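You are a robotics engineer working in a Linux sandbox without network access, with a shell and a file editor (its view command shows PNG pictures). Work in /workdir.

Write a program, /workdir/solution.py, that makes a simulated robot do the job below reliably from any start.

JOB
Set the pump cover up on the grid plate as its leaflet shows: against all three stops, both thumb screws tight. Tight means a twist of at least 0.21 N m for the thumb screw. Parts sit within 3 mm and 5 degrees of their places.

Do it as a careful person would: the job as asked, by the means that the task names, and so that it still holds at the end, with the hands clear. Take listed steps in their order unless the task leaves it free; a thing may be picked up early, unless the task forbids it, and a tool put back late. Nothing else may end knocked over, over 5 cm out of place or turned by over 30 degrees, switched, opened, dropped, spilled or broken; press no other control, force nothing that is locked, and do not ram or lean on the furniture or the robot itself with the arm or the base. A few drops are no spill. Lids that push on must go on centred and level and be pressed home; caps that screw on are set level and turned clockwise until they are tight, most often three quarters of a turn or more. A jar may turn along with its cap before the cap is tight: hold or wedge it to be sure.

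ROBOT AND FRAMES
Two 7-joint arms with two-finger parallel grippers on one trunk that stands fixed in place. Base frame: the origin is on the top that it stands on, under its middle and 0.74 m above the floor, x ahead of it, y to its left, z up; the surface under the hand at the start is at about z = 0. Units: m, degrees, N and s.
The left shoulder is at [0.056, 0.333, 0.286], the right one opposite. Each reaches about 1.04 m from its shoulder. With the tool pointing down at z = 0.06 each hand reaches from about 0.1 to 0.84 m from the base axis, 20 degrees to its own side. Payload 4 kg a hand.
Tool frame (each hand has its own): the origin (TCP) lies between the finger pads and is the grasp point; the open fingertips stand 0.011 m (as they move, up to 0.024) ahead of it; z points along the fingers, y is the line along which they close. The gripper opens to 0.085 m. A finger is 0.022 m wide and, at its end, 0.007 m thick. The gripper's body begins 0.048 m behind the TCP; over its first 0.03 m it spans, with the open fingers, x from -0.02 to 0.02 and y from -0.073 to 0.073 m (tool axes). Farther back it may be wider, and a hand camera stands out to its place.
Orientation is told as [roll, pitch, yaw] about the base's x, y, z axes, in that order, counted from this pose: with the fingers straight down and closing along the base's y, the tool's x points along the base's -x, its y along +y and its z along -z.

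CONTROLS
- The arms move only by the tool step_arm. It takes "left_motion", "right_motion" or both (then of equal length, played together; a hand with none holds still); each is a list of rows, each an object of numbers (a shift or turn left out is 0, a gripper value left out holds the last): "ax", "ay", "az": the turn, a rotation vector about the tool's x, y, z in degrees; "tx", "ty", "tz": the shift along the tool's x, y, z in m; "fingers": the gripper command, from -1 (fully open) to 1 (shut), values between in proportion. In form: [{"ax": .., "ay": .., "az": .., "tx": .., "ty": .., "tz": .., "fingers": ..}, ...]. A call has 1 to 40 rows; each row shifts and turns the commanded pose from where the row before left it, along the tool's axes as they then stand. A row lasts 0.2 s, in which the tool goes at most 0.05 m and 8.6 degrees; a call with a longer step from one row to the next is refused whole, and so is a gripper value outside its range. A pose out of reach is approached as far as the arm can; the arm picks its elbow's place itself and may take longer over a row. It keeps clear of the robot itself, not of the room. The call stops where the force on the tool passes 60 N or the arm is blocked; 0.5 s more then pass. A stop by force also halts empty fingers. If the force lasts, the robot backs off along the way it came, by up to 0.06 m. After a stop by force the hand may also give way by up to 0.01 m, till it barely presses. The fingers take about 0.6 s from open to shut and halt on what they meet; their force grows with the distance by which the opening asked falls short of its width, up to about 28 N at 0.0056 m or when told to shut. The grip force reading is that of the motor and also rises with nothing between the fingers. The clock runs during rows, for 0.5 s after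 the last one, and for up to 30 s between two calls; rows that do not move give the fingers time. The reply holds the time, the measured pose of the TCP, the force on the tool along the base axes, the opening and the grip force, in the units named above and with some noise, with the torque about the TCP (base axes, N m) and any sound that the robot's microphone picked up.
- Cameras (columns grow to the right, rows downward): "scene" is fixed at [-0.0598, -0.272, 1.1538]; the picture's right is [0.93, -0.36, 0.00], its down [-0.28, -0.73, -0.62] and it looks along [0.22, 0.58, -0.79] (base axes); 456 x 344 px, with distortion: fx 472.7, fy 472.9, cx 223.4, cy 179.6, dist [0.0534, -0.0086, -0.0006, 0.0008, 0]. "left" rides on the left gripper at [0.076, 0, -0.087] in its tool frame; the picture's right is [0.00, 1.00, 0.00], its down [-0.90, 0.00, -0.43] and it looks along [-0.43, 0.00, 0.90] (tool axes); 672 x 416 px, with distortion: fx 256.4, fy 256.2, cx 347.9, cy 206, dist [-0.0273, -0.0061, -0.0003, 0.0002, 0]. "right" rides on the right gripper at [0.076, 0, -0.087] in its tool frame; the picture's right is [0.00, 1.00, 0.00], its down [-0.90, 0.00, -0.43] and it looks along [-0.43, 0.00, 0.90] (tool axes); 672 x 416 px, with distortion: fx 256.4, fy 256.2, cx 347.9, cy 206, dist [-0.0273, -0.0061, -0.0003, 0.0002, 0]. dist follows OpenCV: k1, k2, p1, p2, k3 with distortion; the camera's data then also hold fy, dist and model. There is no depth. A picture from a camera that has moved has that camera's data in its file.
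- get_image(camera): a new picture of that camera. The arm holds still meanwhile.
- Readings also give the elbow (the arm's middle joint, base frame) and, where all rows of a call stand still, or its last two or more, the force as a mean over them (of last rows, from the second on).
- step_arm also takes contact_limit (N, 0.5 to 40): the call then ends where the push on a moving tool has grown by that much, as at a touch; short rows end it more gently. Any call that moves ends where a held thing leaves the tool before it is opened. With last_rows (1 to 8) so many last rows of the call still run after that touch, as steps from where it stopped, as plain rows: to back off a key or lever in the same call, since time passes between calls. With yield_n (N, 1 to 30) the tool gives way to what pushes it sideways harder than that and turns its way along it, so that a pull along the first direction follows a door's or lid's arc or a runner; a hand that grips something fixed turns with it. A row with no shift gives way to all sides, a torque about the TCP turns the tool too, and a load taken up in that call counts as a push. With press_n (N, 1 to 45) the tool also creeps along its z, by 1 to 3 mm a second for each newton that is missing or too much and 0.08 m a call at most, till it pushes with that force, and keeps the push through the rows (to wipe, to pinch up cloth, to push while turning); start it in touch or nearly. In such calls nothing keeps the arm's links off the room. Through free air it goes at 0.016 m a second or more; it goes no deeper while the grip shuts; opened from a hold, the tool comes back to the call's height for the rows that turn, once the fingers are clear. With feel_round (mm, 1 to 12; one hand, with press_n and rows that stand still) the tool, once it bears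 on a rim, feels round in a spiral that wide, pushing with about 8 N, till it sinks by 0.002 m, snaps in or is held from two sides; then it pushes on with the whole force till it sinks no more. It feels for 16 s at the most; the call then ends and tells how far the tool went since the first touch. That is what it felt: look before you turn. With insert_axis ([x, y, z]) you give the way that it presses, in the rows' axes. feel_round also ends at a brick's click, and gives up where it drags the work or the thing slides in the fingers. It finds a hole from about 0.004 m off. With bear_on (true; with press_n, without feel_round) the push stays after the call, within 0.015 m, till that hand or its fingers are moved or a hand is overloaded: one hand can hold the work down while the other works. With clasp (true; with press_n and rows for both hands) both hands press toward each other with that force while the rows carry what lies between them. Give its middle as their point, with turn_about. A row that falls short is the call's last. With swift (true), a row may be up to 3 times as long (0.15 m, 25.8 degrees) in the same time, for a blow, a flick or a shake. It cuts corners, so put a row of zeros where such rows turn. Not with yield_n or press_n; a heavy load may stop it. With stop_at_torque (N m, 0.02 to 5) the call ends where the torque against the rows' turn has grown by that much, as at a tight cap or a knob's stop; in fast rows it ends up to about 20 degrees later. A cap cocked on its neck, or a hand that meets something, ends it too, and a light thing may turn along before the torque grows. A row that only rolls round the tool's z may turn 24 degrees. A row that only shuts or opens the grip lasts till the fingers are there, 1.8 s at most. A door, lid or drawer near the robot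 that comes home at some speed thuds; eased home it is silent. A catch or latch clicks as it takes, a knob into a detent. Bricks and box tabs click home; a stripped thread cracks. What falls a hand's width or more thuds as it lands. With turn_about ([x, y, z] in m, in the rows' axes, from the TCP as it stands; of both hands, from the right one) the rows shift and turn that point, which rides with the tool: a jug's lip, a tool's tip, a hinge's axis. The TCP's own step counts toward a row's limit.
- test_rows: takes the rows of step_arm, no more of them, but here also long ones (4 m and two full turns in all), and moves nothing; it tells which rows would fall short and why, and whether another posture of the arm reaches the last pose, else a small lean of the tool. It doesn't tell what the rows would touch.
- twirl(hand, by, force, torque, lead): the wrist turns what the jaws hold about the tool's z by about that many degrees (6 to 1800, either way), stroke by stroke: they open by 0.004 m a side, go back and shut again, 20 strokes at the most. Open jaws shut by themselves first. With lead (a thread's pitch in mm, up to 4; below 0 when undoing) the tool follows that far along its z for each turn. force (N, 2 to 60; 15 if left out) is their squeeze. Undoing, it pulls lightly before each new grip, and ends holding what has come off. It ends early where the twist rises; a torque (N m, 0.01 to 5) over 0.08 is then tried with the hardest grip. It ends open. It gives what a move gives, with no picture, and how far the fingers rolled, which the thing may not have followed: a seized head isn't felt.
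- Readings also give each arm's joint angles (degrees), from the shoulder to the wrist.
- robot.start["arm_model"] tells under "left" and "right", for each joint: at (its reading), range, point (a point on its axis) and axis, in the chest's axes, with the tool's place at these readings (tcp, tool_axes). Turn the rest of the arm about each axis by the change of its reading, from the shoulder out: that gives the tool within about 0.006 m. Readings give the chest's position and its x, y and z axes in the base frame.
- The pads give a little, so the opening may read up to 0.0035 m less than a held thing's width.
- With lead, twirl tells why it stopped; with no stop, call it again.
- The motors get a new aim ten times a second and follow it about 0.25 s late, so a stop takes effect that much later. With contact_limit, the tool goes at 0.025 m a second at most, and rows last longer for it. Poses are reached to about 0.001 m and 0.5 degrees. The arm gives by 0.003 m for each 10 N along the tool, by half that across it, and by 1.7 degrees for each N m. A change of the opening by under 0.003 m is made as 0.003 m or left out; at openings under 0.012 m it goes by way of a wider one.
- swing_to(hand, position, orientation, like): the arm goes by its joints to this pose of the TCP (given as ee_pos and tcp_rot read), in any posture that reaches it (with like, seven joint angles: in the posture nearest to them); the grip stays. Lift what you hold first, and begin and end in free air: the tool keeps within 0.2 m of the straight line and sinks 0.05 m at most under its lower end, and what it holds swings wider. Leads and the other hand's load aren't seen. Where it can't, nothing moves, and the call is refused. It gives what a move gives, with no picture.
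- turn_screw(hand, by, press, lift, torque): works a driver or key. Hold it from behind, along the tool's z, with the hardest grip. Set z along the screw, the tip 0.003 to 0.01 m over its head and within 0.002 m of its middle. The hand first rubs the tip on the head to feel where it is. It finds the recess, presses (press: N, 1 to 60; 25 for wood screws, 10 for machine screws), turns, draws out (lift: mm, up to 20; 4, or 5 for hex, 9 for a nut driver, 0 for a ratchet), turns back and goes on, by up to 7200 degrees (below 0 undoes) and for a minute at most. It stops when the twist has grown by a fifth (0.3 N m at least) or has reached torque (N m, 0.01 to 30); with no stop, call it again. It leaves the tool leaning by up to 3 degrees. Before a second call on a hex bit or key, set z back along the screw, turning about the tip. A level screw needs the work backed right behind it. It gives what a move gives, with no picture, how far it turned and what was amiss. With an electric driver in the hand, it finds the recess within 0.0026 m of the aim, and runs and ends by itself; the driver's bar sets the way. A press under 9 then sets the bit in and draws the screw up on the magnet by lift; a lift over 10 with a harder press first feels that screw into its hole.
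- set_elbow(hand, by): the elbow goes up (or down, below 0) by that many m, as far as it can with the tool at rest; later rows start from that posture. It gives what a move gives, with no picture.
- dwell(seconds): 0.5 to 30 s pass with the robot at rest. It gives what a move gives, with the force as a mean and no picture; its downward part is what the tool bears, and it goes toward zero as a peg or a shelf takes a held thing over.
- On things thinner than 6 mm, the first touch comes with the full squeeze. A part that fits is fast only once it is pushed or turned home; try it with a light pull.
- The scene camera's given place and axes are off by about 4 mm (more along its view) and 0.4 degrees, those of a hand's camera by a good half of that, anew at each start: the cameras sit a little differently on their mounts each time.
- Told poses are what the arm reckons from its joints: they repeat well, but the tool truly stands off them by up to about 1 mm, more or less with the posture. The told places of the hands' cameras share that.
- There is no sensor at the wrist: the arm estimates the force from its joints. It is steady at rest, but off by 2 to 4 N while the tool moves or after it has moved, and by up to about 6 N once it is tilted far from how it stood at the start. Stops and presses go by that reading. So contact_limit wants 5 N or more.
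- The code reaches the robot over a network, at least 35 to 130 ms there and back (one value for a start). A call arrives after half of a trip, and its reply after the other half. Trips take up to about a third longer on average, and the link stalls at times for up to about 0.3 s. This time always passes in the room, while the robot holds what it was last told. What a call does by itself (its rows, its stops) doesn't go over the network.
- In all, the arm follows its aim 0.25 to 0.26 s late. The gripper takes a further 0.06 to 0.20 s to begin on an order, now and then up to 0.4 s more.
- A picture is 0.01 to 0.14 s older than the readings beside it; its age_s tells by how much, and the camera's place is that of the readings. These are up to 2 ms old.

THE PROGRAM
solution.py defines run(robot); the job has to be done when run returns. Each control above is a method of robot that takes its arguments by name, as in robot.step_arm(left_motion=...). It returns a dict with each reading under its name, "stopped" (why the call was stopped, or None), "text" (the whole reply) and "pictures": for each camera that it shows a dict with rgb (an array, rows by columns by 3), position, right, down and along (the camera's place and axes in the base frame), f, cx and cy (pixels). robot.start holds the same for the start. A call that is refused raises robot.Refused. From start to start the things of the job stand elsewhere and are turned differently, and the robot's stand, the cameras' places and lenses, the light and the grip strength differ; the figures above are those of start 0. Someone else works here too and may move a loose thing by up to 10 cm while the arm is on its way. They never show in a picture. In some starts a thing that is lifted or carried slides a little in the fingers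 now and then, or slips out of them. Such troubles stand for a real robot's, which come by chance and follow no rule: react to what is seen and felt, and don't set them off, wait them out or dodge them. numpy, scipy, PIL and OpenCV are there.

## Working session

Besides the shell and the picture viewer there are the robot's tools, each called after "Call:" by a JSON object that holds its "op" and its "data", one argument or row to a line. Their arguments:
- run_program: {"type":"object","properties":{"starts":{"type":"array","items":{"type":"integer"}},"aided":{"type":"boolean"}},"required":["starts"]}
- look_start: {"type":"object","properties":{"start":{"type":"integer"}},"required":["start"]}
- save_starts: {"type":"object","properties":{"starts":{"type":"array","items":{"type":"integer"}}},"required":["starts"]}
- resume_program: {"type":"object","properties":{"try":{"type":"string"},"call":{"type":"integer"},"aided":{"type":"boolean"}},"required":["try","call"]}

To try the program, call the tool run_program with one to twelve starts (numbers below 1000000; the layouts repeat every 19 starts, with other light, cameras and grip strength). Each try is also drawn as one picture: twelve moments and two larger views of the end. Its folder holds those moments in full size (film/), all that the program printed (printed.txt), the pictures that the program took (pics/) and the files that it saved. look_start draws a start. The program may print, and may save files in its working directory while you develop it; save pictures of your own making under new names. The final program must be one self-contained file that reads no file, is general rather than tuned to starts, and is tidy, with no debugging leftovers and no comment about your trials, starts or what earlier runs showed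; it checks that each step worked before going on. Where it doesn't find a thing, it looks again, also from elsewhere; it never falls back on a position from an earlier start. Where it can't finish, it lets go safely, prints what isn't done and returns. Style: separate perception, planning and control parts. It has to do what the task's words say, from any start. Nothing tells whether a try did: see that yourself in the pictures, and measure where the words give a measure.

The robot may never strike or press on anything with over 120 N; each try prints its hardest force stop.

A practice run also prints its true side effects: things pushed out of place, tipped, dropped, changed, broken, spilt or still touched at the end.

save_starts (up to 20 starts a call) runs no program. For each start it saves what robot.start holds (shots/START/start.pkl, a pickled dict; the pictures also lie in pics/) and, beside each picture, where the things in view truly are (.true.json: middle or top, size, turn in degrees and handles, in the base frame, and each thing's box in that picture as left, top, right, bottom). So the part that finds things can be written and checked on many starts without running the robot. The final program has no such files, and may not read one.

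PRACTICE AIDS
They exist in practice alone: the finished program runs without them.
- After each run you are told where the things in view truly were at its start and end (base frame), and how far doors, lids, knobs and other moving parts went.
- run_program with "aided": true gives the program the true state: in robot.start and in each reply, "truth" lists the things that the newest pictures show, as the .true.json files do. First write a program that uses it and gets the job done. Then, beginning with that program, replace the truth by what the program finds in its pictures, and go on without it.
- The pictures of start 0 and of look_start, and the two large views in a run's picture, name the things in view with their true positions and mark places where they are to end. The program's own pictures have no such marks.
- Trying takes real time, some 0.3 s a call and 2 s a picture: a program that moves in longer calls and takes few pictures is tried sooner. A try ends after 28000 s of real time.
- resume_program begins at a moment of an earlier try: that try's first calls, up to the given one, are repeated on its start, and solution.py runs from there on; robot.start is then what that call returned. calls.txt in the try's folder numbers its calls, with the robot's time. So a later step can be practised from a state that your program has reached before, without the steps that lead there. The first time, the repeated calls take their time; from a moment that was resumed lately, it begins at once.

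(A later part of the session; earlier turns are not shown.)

```bash
cd /workdir && cat src/40_arm.py src/50_look.py dev.py exp/spies.py exp/all.py
```

```text
# ======================================================================================
# Control: one arm
# ======================================================================================

class Failure(Exception):
    """The job can't be finished."""


class Setback(Exception):
    """A step did not work; the job may go on in another way."""


class Refusal(Setback):
    """The robot did not take a call, and nothing moved."""


def steps(start, goal, length, turn=np.radians(7.5)):
    """Poses on the straight way from start to goal, no farther apart than this."""
    twist = np.concatenate([goal.p - start.p, rotation_vector(goal.R @ start.R.T)])
    count = int(np.ceil(max(np.linalg.norm(twist[:3]) / length, np.linalg.norm(twist[3:]) / turn, 1)))
    return [start.nudged(twist * (i + 1) / count) for i in range(count)]


class Arm:
    """One arm with its gripper and camera, and its latest readings."""
    TOUCH = 7.0

    def __init__(self, rig, side):
        start = rig.robot.start
        self.rig, self.side = rig, side
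        self.chain = Chain(start["arm_model"][side], np.array(start["chest position"]))
        self.camera = Camera(start["pictures"][side])
        self.load = None        # the part in the fingers, with its pose in the tool frame
        self.read(start)
        self.aim = self.pose    # the commanded pose, from which rows count

    def read(self, reply):
        def reading(name):
            return np.array(reply[f"{self.side}_{name}"], float)

        if f"{self.side}_ee_pos" in reply:
            turn = Rotation.from_euler("xyz", reading("tcp_rot"), degrees=True).as_matrix()
            self.pose = Pose(reading("ee_pos"), turn @ TOOL_DOWN)
            self.posture = np.radians(reading("joint angles"))
            self.opening = float(reading("opening"))

    def picture(self):
        picture = self.rig.call("get_image", camera=self.side)["pictures"][self.side]
        return View(self.camera, picture, self.pose, self.opening)

    def play(self, rows, **options):
        """Plays rows, and returns why they were stopped, or None."""
        stopped = self.rig.call("step_arm", **{f"{self.side}_motion": rows}, **options)["stopped"]
        if stopped or "press_n" in options:
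            self.aim = self.pose
        return stopped

    def follow(self, poses, **options):
        for first in range(0, len(poses), 40):
            rows = []
            for pose in poses[first:first + 40]:
                step, self.aim = self.aim.inverse() * pose, pose
                numbers = [*step.p, *np.degrees(rotation_vector(step.R))]
                rows.append(dict(zip(("tx", "ty", "tz", "ax", "ay", "az"), map(float, numbers))))
            stopped = self.play(rows, **options)
            if stopped:
                return stopped
        return None

    def glide(self, goal, pace=0.03):
        """Goes straight to a pose through free air."""
        for _ in range(2):
            stopped = self.follow(steps(self.aim, goal, pace))
            if stopped:
                raise Setback(f"the {self.side} hand was stopped: {stopped}")
            if np.linalg.norm(self.pose.p - goal.p) < 0.0025:
                return
            self.aim = self.pose
        raise Setback(f"the {self.side} hand did not get there")

    def feel(self, goal, slowly=0.015, force=TOUCH):
        """Goes straight towards a pose, the last part slowly, until it touches something.
        Returns how far short of the pose it ended."""
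        way = goal.p - self.aim.p
        poses = [self.aim]
        if np.linalg.norm(way) > slowly + 0.002:
            poses += steps(self.aim, goal.shifted(-slowly * unit(way)), 0.004)
        self.follow(poses[1:] + steps(poses[-1], goal, 0.0015), contact_limit=force)
        return float((goal.p - self.pose.p) @ unit(way))

    def settle(self, goal):
        """Creeps sideways to a pose, making up for the joints' friction."""
        self.follow(steps(self.aim, Pose(np.append(goal.p[:2], self.aim.p[2]), goal.R), 0.001))
        for _ in range(6):
            error = (goal.p - self.pose.p) * [1, 1, 0]
            if np.abs(error).max() < 0.0003:
                return
            self.follow([self.aim.shifted(0.7 * np.clip(error, -0.001, 0.001))])

    def press(self, direction, force, seconds=1.0, **options):
        """Pushes along a direction with a steady force."""
        return self.play([{}] * round(seconds / 0.2), press_n=force,
                         insert_axis=(self.pose.R.T @ direction).tolist(), **options)

    def open_to(self, opening):
        self.play([{"fingers": float(np.clip(1 - 2 * opening / FULL_OPENING, -1, 1))}])

    def swing(self, posture, splits=2):
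        """Moves the joints straight to a posture, in shorter legs where the robot refuses. Returns
        whether the arm came to that very posture."""
        goal = self.chain.tool(posture)
        try:
            reply = self.rig.call("swing_to", hand=self.side, position=goal.p.tolist(),
                                  orientation=euler_angles(goal.R @ TOOL_DOWN), like=np.degrees(posture).tolist())
        except Refusal:
            if splits:
                return self.swing(halfway(self.posture, posture), splits - 1) and self.swing(posture, splits - 1)
            self.glide(goal)
        else:
            self.aim = self.pose if reply["stopped"] else goal
            if reply["stopped"]:
                raise Setback(f"the {self.side} arm was stopped: {reply['stopped']}")
        return np.abs(self.posture - posture).max() < 0.35

    def twirl(self, **arguments):
        """Turns what lies between the fingers, and returns why that was stopped, or None."""
        stopped = self.rig.call("twirl", hand=self.side, **arguments)["stopped"]
        self.aim = self.pose
        return stopped

    def balls(self):
        """Balls that cover the fingers and what they hold."""
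        if self.load is None:
            return finger_balls(self.opening)
        points = self.load.pose(self.load.kind.some_skin(40))
        return np.concatenate([finger_balls(self.opening), np.column_stack([points, np.full(len(points), 0.006)])])


# ======================================================================================
# Control: getting about. One arm works while the other waits, high over its own side.
# ======================================================================================

class Rig:
    """The robot's two arms."""

    def __init__(self, robot):
        self.robot = robot
        self.arms = [Arm(self, side) for side in ("left", "right")]
        self.plate = None
        self.parking = {}

    def call(self, name, **arguments):
        try:
            reply = getattr(self.robot, name)(**arguments)
        except self.robot.Refused as refusal:
            raise Refusal(f"{name} was refused: {refusal}") from None
        for arm in self.arms:
            arm.read(reply)
        return reply

    def other(self, arm):
        return self.arms[arm is self.arms[0]]

    def space(self, arm):
        other = self.other(arm)
        return FreeSpace(arm.chain, self.plate, other.chain, other.posture, arm.balls())

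    def work_space(self, arm):
        """An arm's free space for gripping, once the other one is parked."""
        other = self.other(arm)
        parked = self.parking.get(other)
        if parked is None:
            parked = parking_postures(self.space(other), other.posture)[0]
        return FreeSpace(arm.chain, self.plate, other.chain, parked, finger_balls(0.036))

    def rise(self, arm):
        lift = self.space(arm).floor_lift(arm.posture[None])[0]
        if lift > 0.004:
            arm.glide(arm.pose.shifted(lift * UP))

    def travel_to(self, arm, postures):
        """Takes an arm to the first of these postures to which there is a clear way."""
        self.rise(arm)
        for posture in postures[:4]:
            for _ in range(3):
                path = self.space(arm).path(arm.posture, posture)
                if not path:
                    break
                if all(arm.swing(leg) for corner in path for leg in swings(arm.chain, arm.posture, corner)):
                    return
        raise Setback(f"there is no clear way for the {arm.side} arm")

    def park(self, arm):
        if arm not in self.parking or np.abs(self.parking[arm] - arm.posture).max() > 0.1:
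            self.rise(arm)
            self.travel_to(arm, parking_postures(self.space(arm), arm.posture))
            self.parking[arm] = arm.posture

    def call_on(self, arm):
        self.park(self.other(arm))

    def hover_posture(self, arm, tool, posture):
        """The posture like this one that has the hand at travelling height over a pose."""
        low, _ = arm.chain.solve(posture[None], tool.p[None], tool.R[None], rounds=8)
        lift = max(self.space(arm).floor_lift(low)[0], 0)
        high, reached = arm.chain.solve(low, (tool.p + lift * UP)[None], tool.R[None], rounds=8)
        if not reached[0] or arm.chain.slack(high[0]) < MIN_SLACK / 2:
            raise Setback(f"the {arm.side} arm does not reach")
        return high[0]

    def come_down_to(self, arm, tool, posture):
        """Brings the hand to a pose from above, or straight there if it is close."""
        step = arm.pose.inverse() * tool
        if np.linalg.norm(step.p) > 0.015 or np.linalg.norm(rotation_vector(step.R)) > 0.15:
            self.travel_to(arm, [self.hover_posture(arm, tool, posture)])
        arm.glide(tool)


# ======================================================================================
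# Control: looking
# ======================================================================================

class Lookout:
    """Moves the cameras about, and keeps the knowledge of the bench up to date."""

    def __init__(self, rig):
        self.rig = rig
        self.chance = np.random.default_rng(1)
        self.plates = {}        # the plate's pose as each arm has it
        rig.plate = self.first_sight_of_plate()
        self.bench = Bench(rig.plate)

    def first_sight_of_plate(self):
        rig, pictures = self.rig, self.rig.robot.start["pictures"]
        scene = Camera(pictures["scene"])
        views = [View(arm.camera, pictures[arm.side], arm.pose, arm.opening) for arm in rig.arms]
        plate = find_plate(views + [View(scene, pictures["scene"])])
        for arm in rig.arms:
            if plate is None:
                with suppress(Setback):
                    rig.park(arm)
                views.append(arm.picture())
                plate = find_plate(views + [View(scene, rig.call("get_image", camera="scene")["pictures"]["scene"])])
        if plate is None:
            raise Failure("the grid plate was not found")
        return plate

    def tour(self, arm, postures):
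        views = []
        for posture in postures:
            with suppress(Setback):
                self.rig.travel_to(arm, [posture])
                views.append(arm.picture())
        return views

    def calibrate(self, arm, views):
        sightings = [(view, *measure_grid(view, self.rig.plate, 0.008)) for view in views]
        sightings = [sighting for sighting in sightings if len(sighting[1]) >= 8]
        if len(sightings) >= 2:
            arm.camera.mount, self.plates[arm] = calibrate(sightings, self.rig.plate)
            arm.camera.white = plate_colour([view for view, _, _ in sightings], self.plates[arm])
            self.rig.plate = self.bench.plate = self.plates[arm]

    def survey(self):
        """Looks the whole bench over; the first time, each camera is also calibrated on the plate."""
        rig, views, earlier = self.rig, [], []
        points = rig.plate(flat_grid(np.arange(-.365, .36, .03), np.arange(-.33, .4, .03), 0)).reshape(-1, 3)
        points = points[room_heights(rig.plate, points) == 0]
        feet = np.array([MAST_BALLS[0, :2]] + [arm.chain.base[:2] for arm in rig.arms])
        points = points[np.linalg.norm(points[:, None, :2] - feet, axis=-1).min(1) > 0.06]
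        for arm in sorted(rig.arms, key=lambda arm: abs(np.linalg.norm(arm.chain.base - rig.plate.p) - 0.45)):
            with suppress(Setback):
                rig.call_on(arm)
            postures = survey_postures(rig.space(arm), arm.camera, arm.posture, points, 2.5, earlier, self.chance)
            taken = self.tour(arm, postures)
            if arm not in self.plates:
                taken += self.tour(arm, plate_postures(rig.space(arm), arm.posture, rig.plate, self.chance))
                self.calibrate(arm, taken)
            views += taken
        self.bench.take_stock(views)

    def close_views(self, arm, point, count, earlier=(), then=None, span=0.03):
        """New views of a point, each from another side than those before it."""
        views, things = [], self.bench.parts + self.bench.holders
        for _ in range(count):
            places = [*earlier, *(view.pose.p for view in views)]
            with suppress(Setback):
                self.rig.travel_to(arm, close_postures(self.rig.space(arm), arm.camera, arm.posture,
                                                       arm.posture if then is None else then,
                                                       point, span, places, things, self.chance))
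                views.append(arm.picture())
        return views

    def confirm(self, part, views):
        """Brings a part's pose up to date from close views, and forgets whatever they show to have gone.
        Returns whether all is as it was thought to be."""
        bench = self.bench
        pose, sureness = identify(part.kind, part.middle, [view.facing(part, bench.parts) for view in views],
                                  bench.blocks, [part.pose])
        others = [other for other in bench.parts if other is not part and other.kind is part.kind]
        if sureness > SURE and not any(other.covers(pose(part.kind.middle), 0.002) for other in others):
            part.pose = pose
        else:
            bench.forget(part)
        return not bench.review(views) and part in bench.parts

    def search(self, arm, point):
        """Looks round a point for what has changed; if a part is still missing, looks everywhere."""
        views = self.close_views(arm, point * [1, 1, 0] + 0.02 * UP, 3, span=0.08)
        self.bench.review(views)
        self.bench.search_near(views, point)
        if self.bench.missing():
            self.survey()

    def find_again(self, arm):
        """Looks for a part that has left this arm's hand, and for what it may have disturbed."""
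        point = arm.pose.p + STAND_OFF * arm.pose.axis
        if np.linalg.norm((point - self.bench.plate.p)[:2]) < 0.2:
            self.inspect(arm)
        if self.bench.missing():
            self.search(arm, point)

    def against_plate(self, arm, view):
        """A view of the plate, freed of the arm's errors by the holes that show in it."""
        return view.moved(self.bench.plate * relocate_plate(view, self.plates[arm]).inverse())

    def inspect(self, arm):
        """Measures the parts in their seats anew, and looks for those that have left them."""
        bench = self.bench
        self.rig.call_on(arm)
        arm.open_to(FULL_OPENING)
        views = [self.against_plate(arm, view) for view in self.close_views(arm, bench.plate(0.03 * UP), 4, span=0.09)]
        if len(views) < 2:
            raise Setback("the plate could not be looked over")
        for seat in reversed(LEAFLET):
            part = bench.part_in(seat)
            if part:
                bench.remeasure(part, views)
        bench.review(views)
        bench.search_near(views, bench.plate.p, 0.16)

    def set_down_pose(self, arm, part):
        """Where a picture shows the part that the arm has just set down, or None."""
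        view = self.against_plate(arm, arm.picture())
        return still_there(part.kind, part.pose, [view.facing(part, self.bench.parts)])
import pickle, copy, glob, time as _time
import numpy as np
class Logged:
    def __init__(s, robot):
        s.r=robot; s.Refused=robot.Refused; s.start=robot.start; s.f=open('log.pkl','wb'); s.n=0
        s.put('start',{},robot.start,True)
    def put(s,name,kw,o,keep=False):
        if isinstance(o,dict):
            o=dict(o)
            if not keep: o['pictures']={k:{a:b for a,b in v.items() if a!='rgb'} for k,v in o.get('pictures',{}).items()}
            if 'truth' in o: s.truth=o['truth']
        pickle.dump((name,kw,o),s.f); s.f.flush()
    def __getattr__(s,name):
        def f(**kw):
            try: o=getattr(s.r,name)(**kw)
            except s.Refused as e:
                s.put(name,kw,str(e)); raise
            s.n+=1
            s.put(name,kw,o); return o
        return f
def load(run,rgb=True):
    import cv2
    L=[];f=open(run+'/log.pkl','rb')
    while True:
        try: L.append(pickle.load(f))
        except EOFError: break
    files=[p for p in sorted(glob.glob(run+'/pics/*.png'),key=lambda p:int(p.split('/')[-1].split('_')[0]))]
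    n=sum(len(o['pictures']) for _,_,o in L[1:] if isinstance(o,dict))
    files=files[len(files)-n:]
    for name,kw,o in L[1:]:
        if isinstance(o,dict):
            for k,v in o['pictures'].items():
                v['file']=files.pop(0); assert k in v['file']
                if rgb: v['rgb']=cv2.imread(v['file'])[:,:,::-1].copy()
    return L
class Replay:
    class Refused(Exception): pass
    class End(BaseException): pass
    def __init__(s,run,stop=None):
        s.L=load(run); s.start=s.L[0][2]; s.n=0; s.stop=stop or len(s.L)-1
    def __getattr__(s,name):
        def f(**kw):
            if s.n>=s.stop: raise s.End('end of log')
            s.n+=1; n,k,o=s.L[s.n]
            if n!=name: raise s.End(f'diverged at {s.n}: {name} vs {n}')
            if isinstance(o,str): raise s.Refused(o)
            return o
        return f

# ---- tracing and checkpoints
import io,sys,os,functools,traceback
def trace(*a):
    with open('trace.txt','a') as f: print(*a,file=f)
def fmt(name,kw,o,last):
    if isinstance(o,str): return f'{name} REFUSED {o[:150]}'
    if name=='get_image': return 'img '+kw['camera']
    side='left' if 'left_motion' in kw or kw.get('hand')=='left' else 'right'
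    rows=kw.get(side+'_motion',[]); opt={k:(np.round(v,2).tolist() if not isinstance(v,str) else v) for k,v in kw.items() if not k.endswith('motion') and k not in('position','orientation','like','hand')}
    d=np.array([[r.get(k,0) for k in('tx','ty','tz')] for r in rows]).sum(0)*1e3 if rows else ''
    g=[round(r['fingers'],2) for r in rows if 'fingers' in r]
    r=lambda k,n,f=1: np.round(np.array(o[side+'_'+k])*f,n).tolist()
    return f"{name[:5]} {side[0]} t{o['time']:.0f} {len(rows) or ''} {np.round(d,1).tolist() if rows else ''} {g or ''} {opt or ''} -> {r('ee_pos',1,1e3)} {r('tcp_rot',1)} F{r('ft_force',0)} o{r('opening',1,1e3)}"+(f" STOP {o['stopped']}" if o['stopped'] else '')
class Traced(Logged):
    def put(s,name,kw,o,keep=False):
        Logged.put(s,name,kw,o,keep)
        if name!='start': trace(f'  #{s.n}',fmt(name,kw,o,None))
        if isinstance(o,dict) and (name in('twirl','turn_screw') or 'feel_round' in kw or 'press_n' in kw): trace('     TEXT',o['text'].split('time:')[0][:500].replace('\n',' '),'|',o['text'][-250:].replace('\n',' '))
def dumps(obj,G,robot=None):
    ids={id(v):k for k,v in G.items() if type(v).__name__=='Kind' or isinstance(v,type) and v.__module__==G['__name__']}
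    ids.update({id(v):('HOLDERS',i) for i,v in enumerate(G['HOLDERS'])}); ids.update({id(v):('LEAFLET',i) for i,v in enumerate(G['LEAFLET'])})
    if robot is not None: ids[id(robot)]='@robot'
    class P(pickle.Pickler):
        def persistent_id(s,o): return ids.get(id(o))
    b=io.BytesIO(); P(b,protocol=2).dump(obj); return b.getvalue()
def loads(data,G,robot=None):
    class U(pickle.Unpickler):
        def persistent_load(s,k): return robot if k=='@robot' else G[k[0]][k[1]] if isinstance(k,tuple) else G[k]
    return U(io.BytesIO(data)).load()
def checkpoint(job,G,label):
    import gzip
    robot=job.rig.robot; os.makedirs('ck',exist_ok=True)
    for a in job.rig.arms: a.camera.masks={}
    with gzip.open(f'ck/{robot.n}.gz','wb',compresslevel=1) as f: f.write(dumps(job,G,robot))
    trace(f'== CK {robot.n} {label}')
def restore(path,G,robot=None):
    import gzip
    return loads(gzip.open(path).read(),G,robot)
def describe(m,b,G):
    lean=lambda st: np.degrees(G['angle_between'](st.tool.axis,[0,0,-1.]))*np.sign(st.tool.R[2,0]+1e-9)
    u=b.plate.inverse()(m.part.middle)
    return f"{m.arm.side[0]} {m.part.kind.name} ({u[0]:.3f},{u[1]:.3f}) T{G['tilt_of'](m.part.pose):.0f} -> {m.goal.seat.hole if m.goal.seat else 'bench'} w{m.width*1e3:.0f} lean {lean(m.pick):.0f}/{lean(m.place):.0f} gap {(m.pick.opening-m.width)*500:.1f}/{(m.place.opening-m.width)*500:.1f} cost {m.cost:.1f}"
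def spy(owner,name,after):
    get=owner.__getitem__ if isinstance(owner,dict) else lambda n:getattr(owner,n)
    f=get(name)
    @functools.wraps(f)
    def g(*a,**k):
        t=_time.process_time(); r=f(*a,**k); s=after(r,*a,**k)
        if s: trace(f'[{name} {_time.process_time()-t:.1f}s]',s)
        return r
    owner.__setitem__(name,g) if isinstance(owner,dict) else setattr(owner,name,g)

import sys; sys.path.insert(0,'/workdir'); import dev
G=globals()
def _d(a,b,k):
    c=np.zeros(3) if k.flat else k.middle
    return f"d{np.round((a(c)-b(c))*1e3,1).tolist()} r{np.round(np.degrees(rotation_vector(a.R@b.R.T)),1).tolist()}"
def _state(b):
    out=[]
    for seat in LEAFLET:
        p=b.part_in(seat)
        if p:
            s,t=misfit(p.kind,b.plate.inverse()*p.pose,seat.pose); out.append(f"{p.kind.name[-5:]}{np.round(s*1e3,1).tolist()}{t:.1f}".replace(' ',''))
    return ' '.join(out)
def _loose(b): return '; '.join(f"{p.kind.name[-5:]} {np.round(b.plate.inverse()(p.middle)*1e3).astype(int).tolist()} T{tilt_of(p.pose):.0f}" for p in b.loose())+f" missing {[k.name for k in b.missing()]}"
def install():
    S=dev.spy
    S(Planner,'towards',lambda m,s,seat: dev.describe(m,s.bench,G) if m else 'NONE')
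    S(Job,'sighted',lambda m,s,m0: dev.describe(m,s.bench,G) if m else 'NONE')
    S(G,'in_hand',lambda r,k,held,v,d: 'NONE' if r is None else _d(r,held,k)+f" like {likeness(k,v.tool*r,v.with_free(v.free*0+1))[1]:.2f} agree {support(k,v.tool*r,v.with_free(v.free*0+1)) or 0:.2f}")
    S(G,'identify',lambda r,k,pt,v,b,e=(): e and (f"{r[1]:.2f} T{tilt_of(r[0]):.0f} "+_d(r[0],e[0],k) if r[0] else 'NONE'))
    S(Bench,'review',lambda r,s,*a: r and 'GONE '+str([(p.kind.name,p.middle.round(3).tolist()) for p in r]))
    S(Bench,'take_stock',lambda r,s,v: f"{len(v)} views, {len(s.holders)} holders; "+_loose(s))
    S(Bench,'search_near',lambda r,s,*a: _loose(s))
    S(Lookout,'inspect',lambda r,s,a: _state(s.bench))
    S(Transfer,'release',lambda r,s,p: 'ended '+_d(s.part.pose,s.move.place.part_pose,s.kind))
    S(Lookout,'calibrate',lambda r,s,a,v: f"{a.side} {a in s.plates and (s.plates[a].p.round(4).tolist(),round(float(np.degrees(s.plates[a].yaw)),2))} mount {_d(a.camera.mount,CAMERA_IN_TOOL,PLATE)}")
    S(G,'bearing_on_stops',lambda r,c: str((r*1e3).round(2)))
    S(G,'still_there',lambda r,k,p,v: f"{k.name} NONE" if r is None else filling(k,r,v)+agreement(k,r,v)<1.3 and f"{k.name} "+_d(r,p,k)+f" like {filling(k,r,v):.2f} agree {agreement(k,r,v):.2f}")
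    import builtins
    G['print']=lambda *a: (dev.trace('PRINT',*a),builtins.print(*a))
    adv=Job.advance
    def advance(s): dev.checkpoint(s,G,str(s.bench.first_gap())); adv(s)
    Job.advance=advance
_run=run
def whole(robot,ck=None):
    install(); robot=dev.Traced(robot)
    if not ck: return _run(robot)
    robot.n=int(ck.split('/')[-1]); job=dev.restore(f'/workdir/runs/{ck.split("/")[0]}/ck/{robot.n}.gz',G,robot)
    for a in job.rig.arms: a.read(robot.start)
    survey=Lookout.survey
    def skip(s): Lookout.survey=survey
    Lookout.survey=skip; G['Rig'],G['Job']=(lambda r:job.rig),(lambda r:job)
    _run(robot)

def run(robot): whole(robot)
```

```bash
cd /workdir && cat src/24_clutter.py src/26_bench.py src/36_holds.py ed.py
```

```text
def find_holders(votes, views, plate):
    """The loose blocks that parts come in."""
    ground = votes.cells[:, :, 0]
    grey = votes.share("grey")[..., 1:4].mean(-1) * ~Part(PLATE, plate).covers(ground, 0.004)
    offsets = flat_grid(*[np.arange(-27, 28) * votes.CELL] * 2, 0.0)
    yaws = np.radians(np.arange(0, 180, 3))
    scores = []
    for yaw in yaws:
        beyond = (np.abs(offsets @ turn_about(2, yaw))[..., :2] - HOLDERS[0].corners.max(0)[:2]).max(-1)
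        inside, ring = beyond < -0.002, np.abs(beyond - 0.008) < 0.005
        kernel = (inside / inside.sum() - ring / ring.sum()).astype(np.float32)
        scores.append(cv2.filter2D(grey.astype(np.float32), -1, kernel, borderType=cv2.BORDER_CONSTANT))
    scores, holders = np.array(scores), []
    for _ in range(4):
        turn, i, j = np.unravel_index(scores.argmax(), scores.shape)
        if scores[turn, i, j] < 0.35:
            break
        scores[:, np.linalg.norm(ground - ground[i, j], axis=-1) < 0.09] = 0
        near = best_views(views, ground[i, j], 5)
        rough = level_pose(*ground[i, j, :2], 0.0, plate.yaw + yaws[turn])
        fits = [Part(kind, fit(kind, rough, near, COARSE + FINE, ON_BENCH)) for kind in HOLDERS]
        best = max(fits, key=lambda part: agreement(part.kind, part.pose, near))
        if agreement(best.kind, best.pose, near) > 0.5:
            holders.append(best)
    return holders


class Clutter:
    """Things of unknown shape: what is left of a block over the bench once every line of sight
    that reaches the bench has been cut out of it."""
    CELL = 0.003
    LEVELS = np.array([0.003, 0.010, 0.019, 0.030, 0.041])
    TOPS = np.array([0.011, 0.020, 0.031, 0.042, 0.055])

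    def __init__(self, plate):
        ticks = [np.arange(a, b, self.CELL) for a, b in zip(BENCH_LOW[:2], BENCH_HIGH[:2] + [0.1, 0])]
        self.plate = plate
        self.cells = plate(np.stack(np.meshgrid(*ticks, self.LEVELS - PLATE_TOP, indexing="ij"), -1))
        self.empty = np.zeros(self.cells.shape[:3], bool)
        self.doubts = np.zeros(self.cells.shape[:3], np.uint8)

    def add(self, view, parts):
        """Takes in a view; what these parts and the plate cover in it is accounted for."""
        known = view.covered(piece for part in [*parts, Part(PLATE, self.plate)] for piece in part.pieces)
        bench = (view.labels == PAINTS.index("bench")).astype(np.uint8)
        strange = view.free & (1 - bench) & (1 - cv2.dilate(known, np.ones((3, 3), np.uint8)))
        ground = self.cells[:, :, 0]
        near = (np.linalg.norm(ground - view.pose.p, axis=-1) < 0.5) & (wall_gaps(self.plate, ground) > 0.008)
        near &= ~behind_leaflet(self.plate, ground, view.pose.p)
        verdicts = sample(cv2.erode(bench, np.ones((2, 2), np.uint8)) + 2 * strange,
                          view.pixels(self.cells[near]), cv2.INTER_NEAREST)
        self.empty[near] |= verdicts == 1
        self.doubts[near] = np.minimum(self.doubts[near] + (verdicts == 2), 9)

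    def tops(self):
        """Points on top of the clutter."""
        solid = np.logical_and.accumulate((self.doubts >= 2) & ~self.empty, axis=-1)
        solid &= ndimage.binary_opening(solid[..., 0], np.ones((2, 2)))[..., None]
        points = self.cells[solid]
        points[:, 2] = self.TOPS[np.nonzero(solid)[2]]
        return points


# ======================================================================================
# Perception: what is known of the bench
# ======================================================================================

def misfit(kind, pose, wanted):
    """How far a pose is from a wanted one: the shift of its middle, and its turn in degrees."""
    turn = angle_between(pose.axis, wanted.axis)
    if kind.facets:
        turn = max(turn, abs(wrap((wanted.inverse() * pose).yaw, 2 * np.pi / kind.facets)))
    return pose(kind.middle) - wanted(kind.middle), np.degrees(turn)


def bearing_on_stops(cover):
    """How far a cover, given in the plate's frame, presses each stop back. The stops have play in
    their holes: a little is needed to be sure of touching them, and much would make them lean."""
    return np.array([(cover(point) - point) @ way - gap for point, way, gap in STOP_CONTACTS])


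def against_stops(cover, leeway=0.0):
    bearing = bearing_on_stops(cover)
    return bearing.min() > 0.00015 - leeway and bearing.max() < 0.0015 + leeway


class Bench:
    """The plate, and everything that has been seen on it and round it."""

    def __init__(self, plate):
        self.plate = plate
        self.parts, self.holders = [], []
        self.clutter = Clutter(plate)

    @property
    def blocks(self):
        return [Part(PLATE, self.plate), *self.holders]

    def part_in(self, seat):
        """The part that sits in this seat, or None."""
        for part in self.parts:
            if part.kind is seat.kind:
                shift, turn = misfit(part.kind, part.pose, self.plate * seat.pose)
                low = -SCREW_TRAVEL - 0.003 if part.kind is SCREW else -0.003
                if np.linalg.norm(shift[:2]) < seat.play and low < shift[2] < 0.003 and turn < 4.5:
                    return part
        return None

    def first_gap(self):
        """The first seat in the leaflet's order that is not filled, or None."""
        return next((seat for seat in LEAFLET if not self.part_in(seat)), None)

    def cover_on_rests(self):
        """The cover if it lies on its rests, near enough to its place to be slid there; else None."""
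        for part in self.parts:
            if part.kind is COVER:
                shift, turn = misfit(COVER, part.pose, self.plate * COVER_SEAT.pose)
                if np.linalg.norm(shift) < 0.012 and abs(shift[2]) < 0.002 and turn < 12 and tilt_of(part.pose) < 3:
                    return part
        return None

    def screwed_down(self, seat):
        return self.plate.inverse()(self.part_in(seat).pose.p)[2] < 0.002 - SCREW_TRAVEL

    def movable(self):
        """All parts but those in the seats before the first gap."""
        done = list(itertools.takewhile(bool, map(self.part_in, LEAFLET)))
        return [part for part in self.parts if part not in done]

    def loose(self):
        seated = [self.part_in(seat) for seat in LEAFLET]
        return [part for part in self.parts if part not in seated]

    def missing(self):
        """How many of each kind have not been found."""
        short = {kind: count - sum(part.kind is kind for part in self.parts) for kind, count in COUNTS.items()}
        return {kind: count for kind, count in short.items() if count > 0}

    def search(self, views, votes):
        """Adds the likeliest of the missing parts. The things beyond the tape belong to another job."""
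        def doubt(pair):
            return 0.2 * (self.plate.inverse()(pair[1].middle)[0] > TAPE) - pair[0]

        for kind, count in self.missing().items():
            found = sorted(find_parts(kind, votes, views, self.blocks, self.parts), key=doubt)
            self.parts += [part for _, part in found[:count]]

    def search_near(self, views, point, reach=0.12):
        centre = self.plate.inverse()(point) * [1, 1, 0]
        self.search(views, Votes(views, self.plate, centre - reach, centre + reach))

    def take_stock(self, views):
        """Starts afresh from views of the whole bench, keeping only the parts that are in their seats."""
        loose = self.loose()
        self.parts = [part for part in self.parts if part not in loose]
        votes = Votes(views, self.plate)
        self.holders = find_holders(votes, views, self.plate)
        self.search(views, votes)
        self.clutter = Clutter(self.plate)
        for view in views:
            self.clutter.add(view, self.parts + self.holders)

    def shows(self, view, part):
        """Whether a view has a plain sight of where a part is thought to be."""
        points = part.pose(part.kind.some_skin(24))
        if (view.sees(points) & ~behind_leaflet(self.plate, points, view.pose.p)).mean() < 0.9 or view.scale(part.middle) < 750:
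            return False
        lines = unit(view.pose.p - points) * np.arange(0.012, 0.15, 0.006)[:, None, None] + points
        others = [other for other in self.parts + self.holders
                  if other is not part and np.linalg.norm(other.middle - part.middle) < 0.2]
        hidden = np.any([other.covers(lines, 0.001).any(0) for other in others], 0)
        return np.mean(hidden) < 0.3 and unit(view.pose.p - part.middle)[2] > 0.6

    def review(self, views):
        """Forgets the loose parts that the views show to have gone, and returns them."""
        gone = []
        for part in self.loose():
            shares = [likeness(part.kind, part.pose, view)[1] for view in views if self.shows(view, part)]
            if shares and max(shares) < -0.4:
                gone.append(part)
        self.forget(*gone)
        return gone

    def remeasure(self, part, views):
        """Brings a seated part's pose up to date if enough of it shows, and forgets it if it has gone."""
        views = [view.facing(part, self.parts) for view in views]
        views = [view for view in views if support(part.kind, part.pose, view) is not None]
        if len(views) > 1:
            pose = still_there(part.kind, part.pose, views)
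            if pose is None:
                pose, sureness = identify(part.kind, part.middle, views, self.blocks)
                pose = pose if sureness > SURE else None
            if pose:
                part.pose = pose
            elif filling(part.kind, part.pose, views) < 0:
                self.forget(part)

    def forget(self, *parts):
        self.parts = [part for part in self.parts if part not in parts]

    def obstacles(self, without):
        """Points on everything but these parts."""
        things = [thing for thing in self.parts + self.blocks if thing not in without]
        strange = self.clutter.tops()[:, None] + flat_grid(*[np.array([-MM, 0, MM])] * 2, 0.0).reshape(-1, 3)
        return np.concatenate([thing.pose(thing.kind.skin) for thing in things] + [strange.reshape(-1, 3)])


# ======================================================================================
# Planning: ways to hold a part, and room for the hand
# ======================================================================================

@dataclass(frozen=True)
class Zone:
    """Where the pads can bear on a part, in millimetres: across its y once it is spun about its z."""
    width: float
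    zs: tuple
    xs: tuple = (0, 0)
    spin: float = 0.0
    cost: float = 0.0


ZONES = {
    REST: [Zone(19.6, (13, 32))],
    STOP: [Zone(15.8, (13, 48))],
    POST: [Zone(17.8, (13, 40))],
    TOWER: [Zone(26, (59.5, 75), (-6, 6)), Zone(30, (59.5, 75), spin=30, cost=1.0), Zone(9.8, (17, 54), cost=0.6)],
    SCREW: [Zone(28, (57, 68)), Zone(15.8, (46, 57), cost=0.5), Zone(7.6, (15, 46), cost=0.8)],
    STRAP: [Zone(20, (0, 11.8), (-30, 38)), Zone(20, (0, 11.8), (-38, 30), spin=180)],
    COVER: [Zone(33.6, (12, 34), spin=spin) for spin in (90, 270)]}
LEANS = np.radians(np.arange(-150, 151, 15))
STEEPEST = np.radians(62)
STAND_OFF = 0.08
PAD_HALF_WIDTH, PAD_LENGTH, PALM = 0.011, 0.037, -0.048


@dataclass(frozen=True, eq=False)
class Holds:
    """Places of the TCP in a part's frame that share one orientation and one opening."""
    width: float
    R: np.ndarray
    places: np.ndarray
    costs: np.ndarray


@lru_cache(maxsize=None)
def holds_of(kind):
    """The ways to hold a part so that the pads bear well on it and nothing else of the hand touches it."""
    families = []
    for zone, lean in itertools.product(ZONES[kind], [0.0] if kind.flat else LEANS):
        spun, R = turn_about(2, np.radians(zone.spin)), tool_turn(np.radians(zone.spin), lean)
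        width, tip = zone.width * MM, fingertip(zone.width * MM)
        contact = MM * np.array([(x, 0, z) for x in np.arange(zone.xs[0], zone.xs[1] + 1, 2)
                                 for z in np.arange(zone.zs[0], zone.zs[1] + .1, 1)]) @ spun.T
        places = MM * np.array([(x, 0, z) for x in np.arange(zone.xs[0] - 28, zone.xs[1] + 29, 2)
                                for z in np.arange(zone.zs[0] - 29, zone.zs[1] + 29, 2)]) @ spun.T
        x, _, z = np.moveaxis((contact - places[:, None]) @ R, -1, 0)
        depth = np.minimum(PAD_HALF_WIDTH - np.abs(x), np.minimum(tip - z, z - tip + PAD_LENGTH))
        length = np.max([np.where(depth > 0.001, a, -1).max(1) - np.where(depth > 0.001, a, 1).min(1)
                         for a in (x, z)], 0)
        depth = depth.max(1)
        good = (length > 0.0055) & (depth > 0.003)
        places, length, depth = places[good], length[good], depth[good]
        x, y, z = np.moveaxis((kind.some_skin(2500) - places[:, None]) @ R, -1, 0)
        between = (((np.abs(x) < PAD_HALF_WIDTH + 0.002) & (z < tip + 0.002))
                   | ((np.abs(x) < 0.022) & (z < tip - PAD_LENGTH + 0.001)))
        good = ~(between & ((np.abs(y) > width / 2 + 0.0006) | (z < PALM + 0.004))).any(1)
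        costs = zone.cost + 0.008 / (length + 0.001) + 0.004 / depth
        if kind is STRAP:
            costs += 15 * np.abs(places[:, 0] - 0.024)
        if good.any():
            families.append(Holds(width, R, places[good], costs[good]))
    return families


def spins_of(kind, pose):
    """The poses that look the same as this one; for a round part, a ring of them."""
    R = pose.R
    if not kind.facets:
        across = level_across(pose) if 15 < tilt_of(pose) < 165 else unit(np.cross(pose.axis, [1.0, 0.0, 0.0]))
        R = np.column_stack([np.cross(across, pose.axis), across, pose.axis])
    count = kind.facets or 24
    return [Pose(pose.p, R @ turn_about(2, 2 * np.pi * i / count)) for i in range(count)]


class Clearance:
    """How far it is sideways from a point to the nearest thing that stands as high as it."""
    CELL, STEP, FAR = 0.001, 0.002, 0.1
    TIGHT = 0.0015

    def __init__(self, plate, points):
        corners = plate([BENCH_LOW - 0.03, BENCH_HIGH + [0.13, 0.03, 0]])[:, :2]
        self.low = np.array([*corners.min(0), -self.STEP])
        self.size = np.array([self.CELL, self.CELL, self.STEP])
        self.shape = np.array([*np.ptp(corners, axis=0) / self.CELL, 55], int)
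        ground = self.low + flat_grid(*(np.arange(count) + 0.5 for count in self.shape[:2]), 1) * self.size
        heights = np.minimum(room_heights(plate, ground), 1).astype(np.float32)
        np.maximum.at(heights, self.cells(points)[:2], points[:, 2].astype(np.float32))
        heights = cv2.morphologyEx(heights, cv2.MORPH_CLOSE, np.ones((3, 3), np.uint8))
        self.room = np.zeros(self.shape[[2, 0, 1]], np.uint8)
        for level in range(1, self.shape[2]):
            free = (heights < (level - 1) * self.STEP + 0.0005).astype(np.uint8)
            self.room[level] = 2 * np.minimum(cv2.distanceTransform(free, cv2.DIST_L2, 5), self.FAR / self.CELL)

    def cells(self, points):
        index = np.clip((points - self.low) / self.size, 0, self.shape - 1).astype(np.int32)
        return index[..., 0], index[..., 1], index[..., 2]

    def beside(self, points):
        i, j, level = self.cells(points)
        return (self.room[level, i, j] - 1.0) * self.CELL / 2

    def for_hand(self, width, R, places, margin=0.0, coarseness=1):
        """The room round a hand that is just open enough for this width, at each place."""
        points, gaps = hand_skin(width + 2 * self.TIGHT, coarseness)
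        points = points @ R.T - (gaps[:, None] + margin) * UP
        points = points[np.argsort(points[:, 2])]
        room = self.beside(places[:, None] + points[:8]).min(1)
        points = points[points[:, 2] + places[:, 2].min() < self.shape[2] * self.STEP]
        alive = room >= self.TIGHT
        if len(points) and alive.any():
            room[alive] = self.beside(places[alive, None] + points).min(1)
        return room

    def cost(self, width, R, places, exact):
        """What the lack of room costs at each place; infinite where the hand does not fit."""
        room = self.for_hand(width, R, places, coarseness=1 if exact else 4)
        fits = room >= self.TIGHT
        if exact and fits.any() and R[2, 2] > -0.98:
            for back in (STAND_OFF / 3, STAND_OFF):
                room[fits] = np.minimum(room, self.for_hand(width, R, places - back * R[:, 2]))[fits]
            fits = room >= self.TIGHT
        cost = np.where(fits, 0.008 / (np.maximum(room, 0) + self.TIGHT), np.inf)
        if fits.any():
            cost[fits] += 0.5 * (self.for_hand(width, R, places[fits], 0.002, coarseness=4) < self.TIGHT)
        return cost

    def opening(self, width, tool):
        """The opening that leaves as much room inside the fingers as outside them."""
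        room = self.for_hand(width, tool.R, tool.p[None])[0]
        return width + 2 * float(np.clip((self.TIGHT + room) / 2, 0.002, 0.008))
def sub(p,old,new,count=1):
    p='/workdir/src/'+p; s=open(p).read(); assert old in s,(p,old); open(p,'w').write(s.replace(old,new,count))
def between(p,a,b,new):
    p='/workdir/src/'+p; s=open(p).read(); i=s.index(a); j=s.index(b,i) if b else len(s); open(p,'w').write(s[:i]+new+s[j:])
def add(p,new): open('/workdir/src/'+p,'a').write(new)
```

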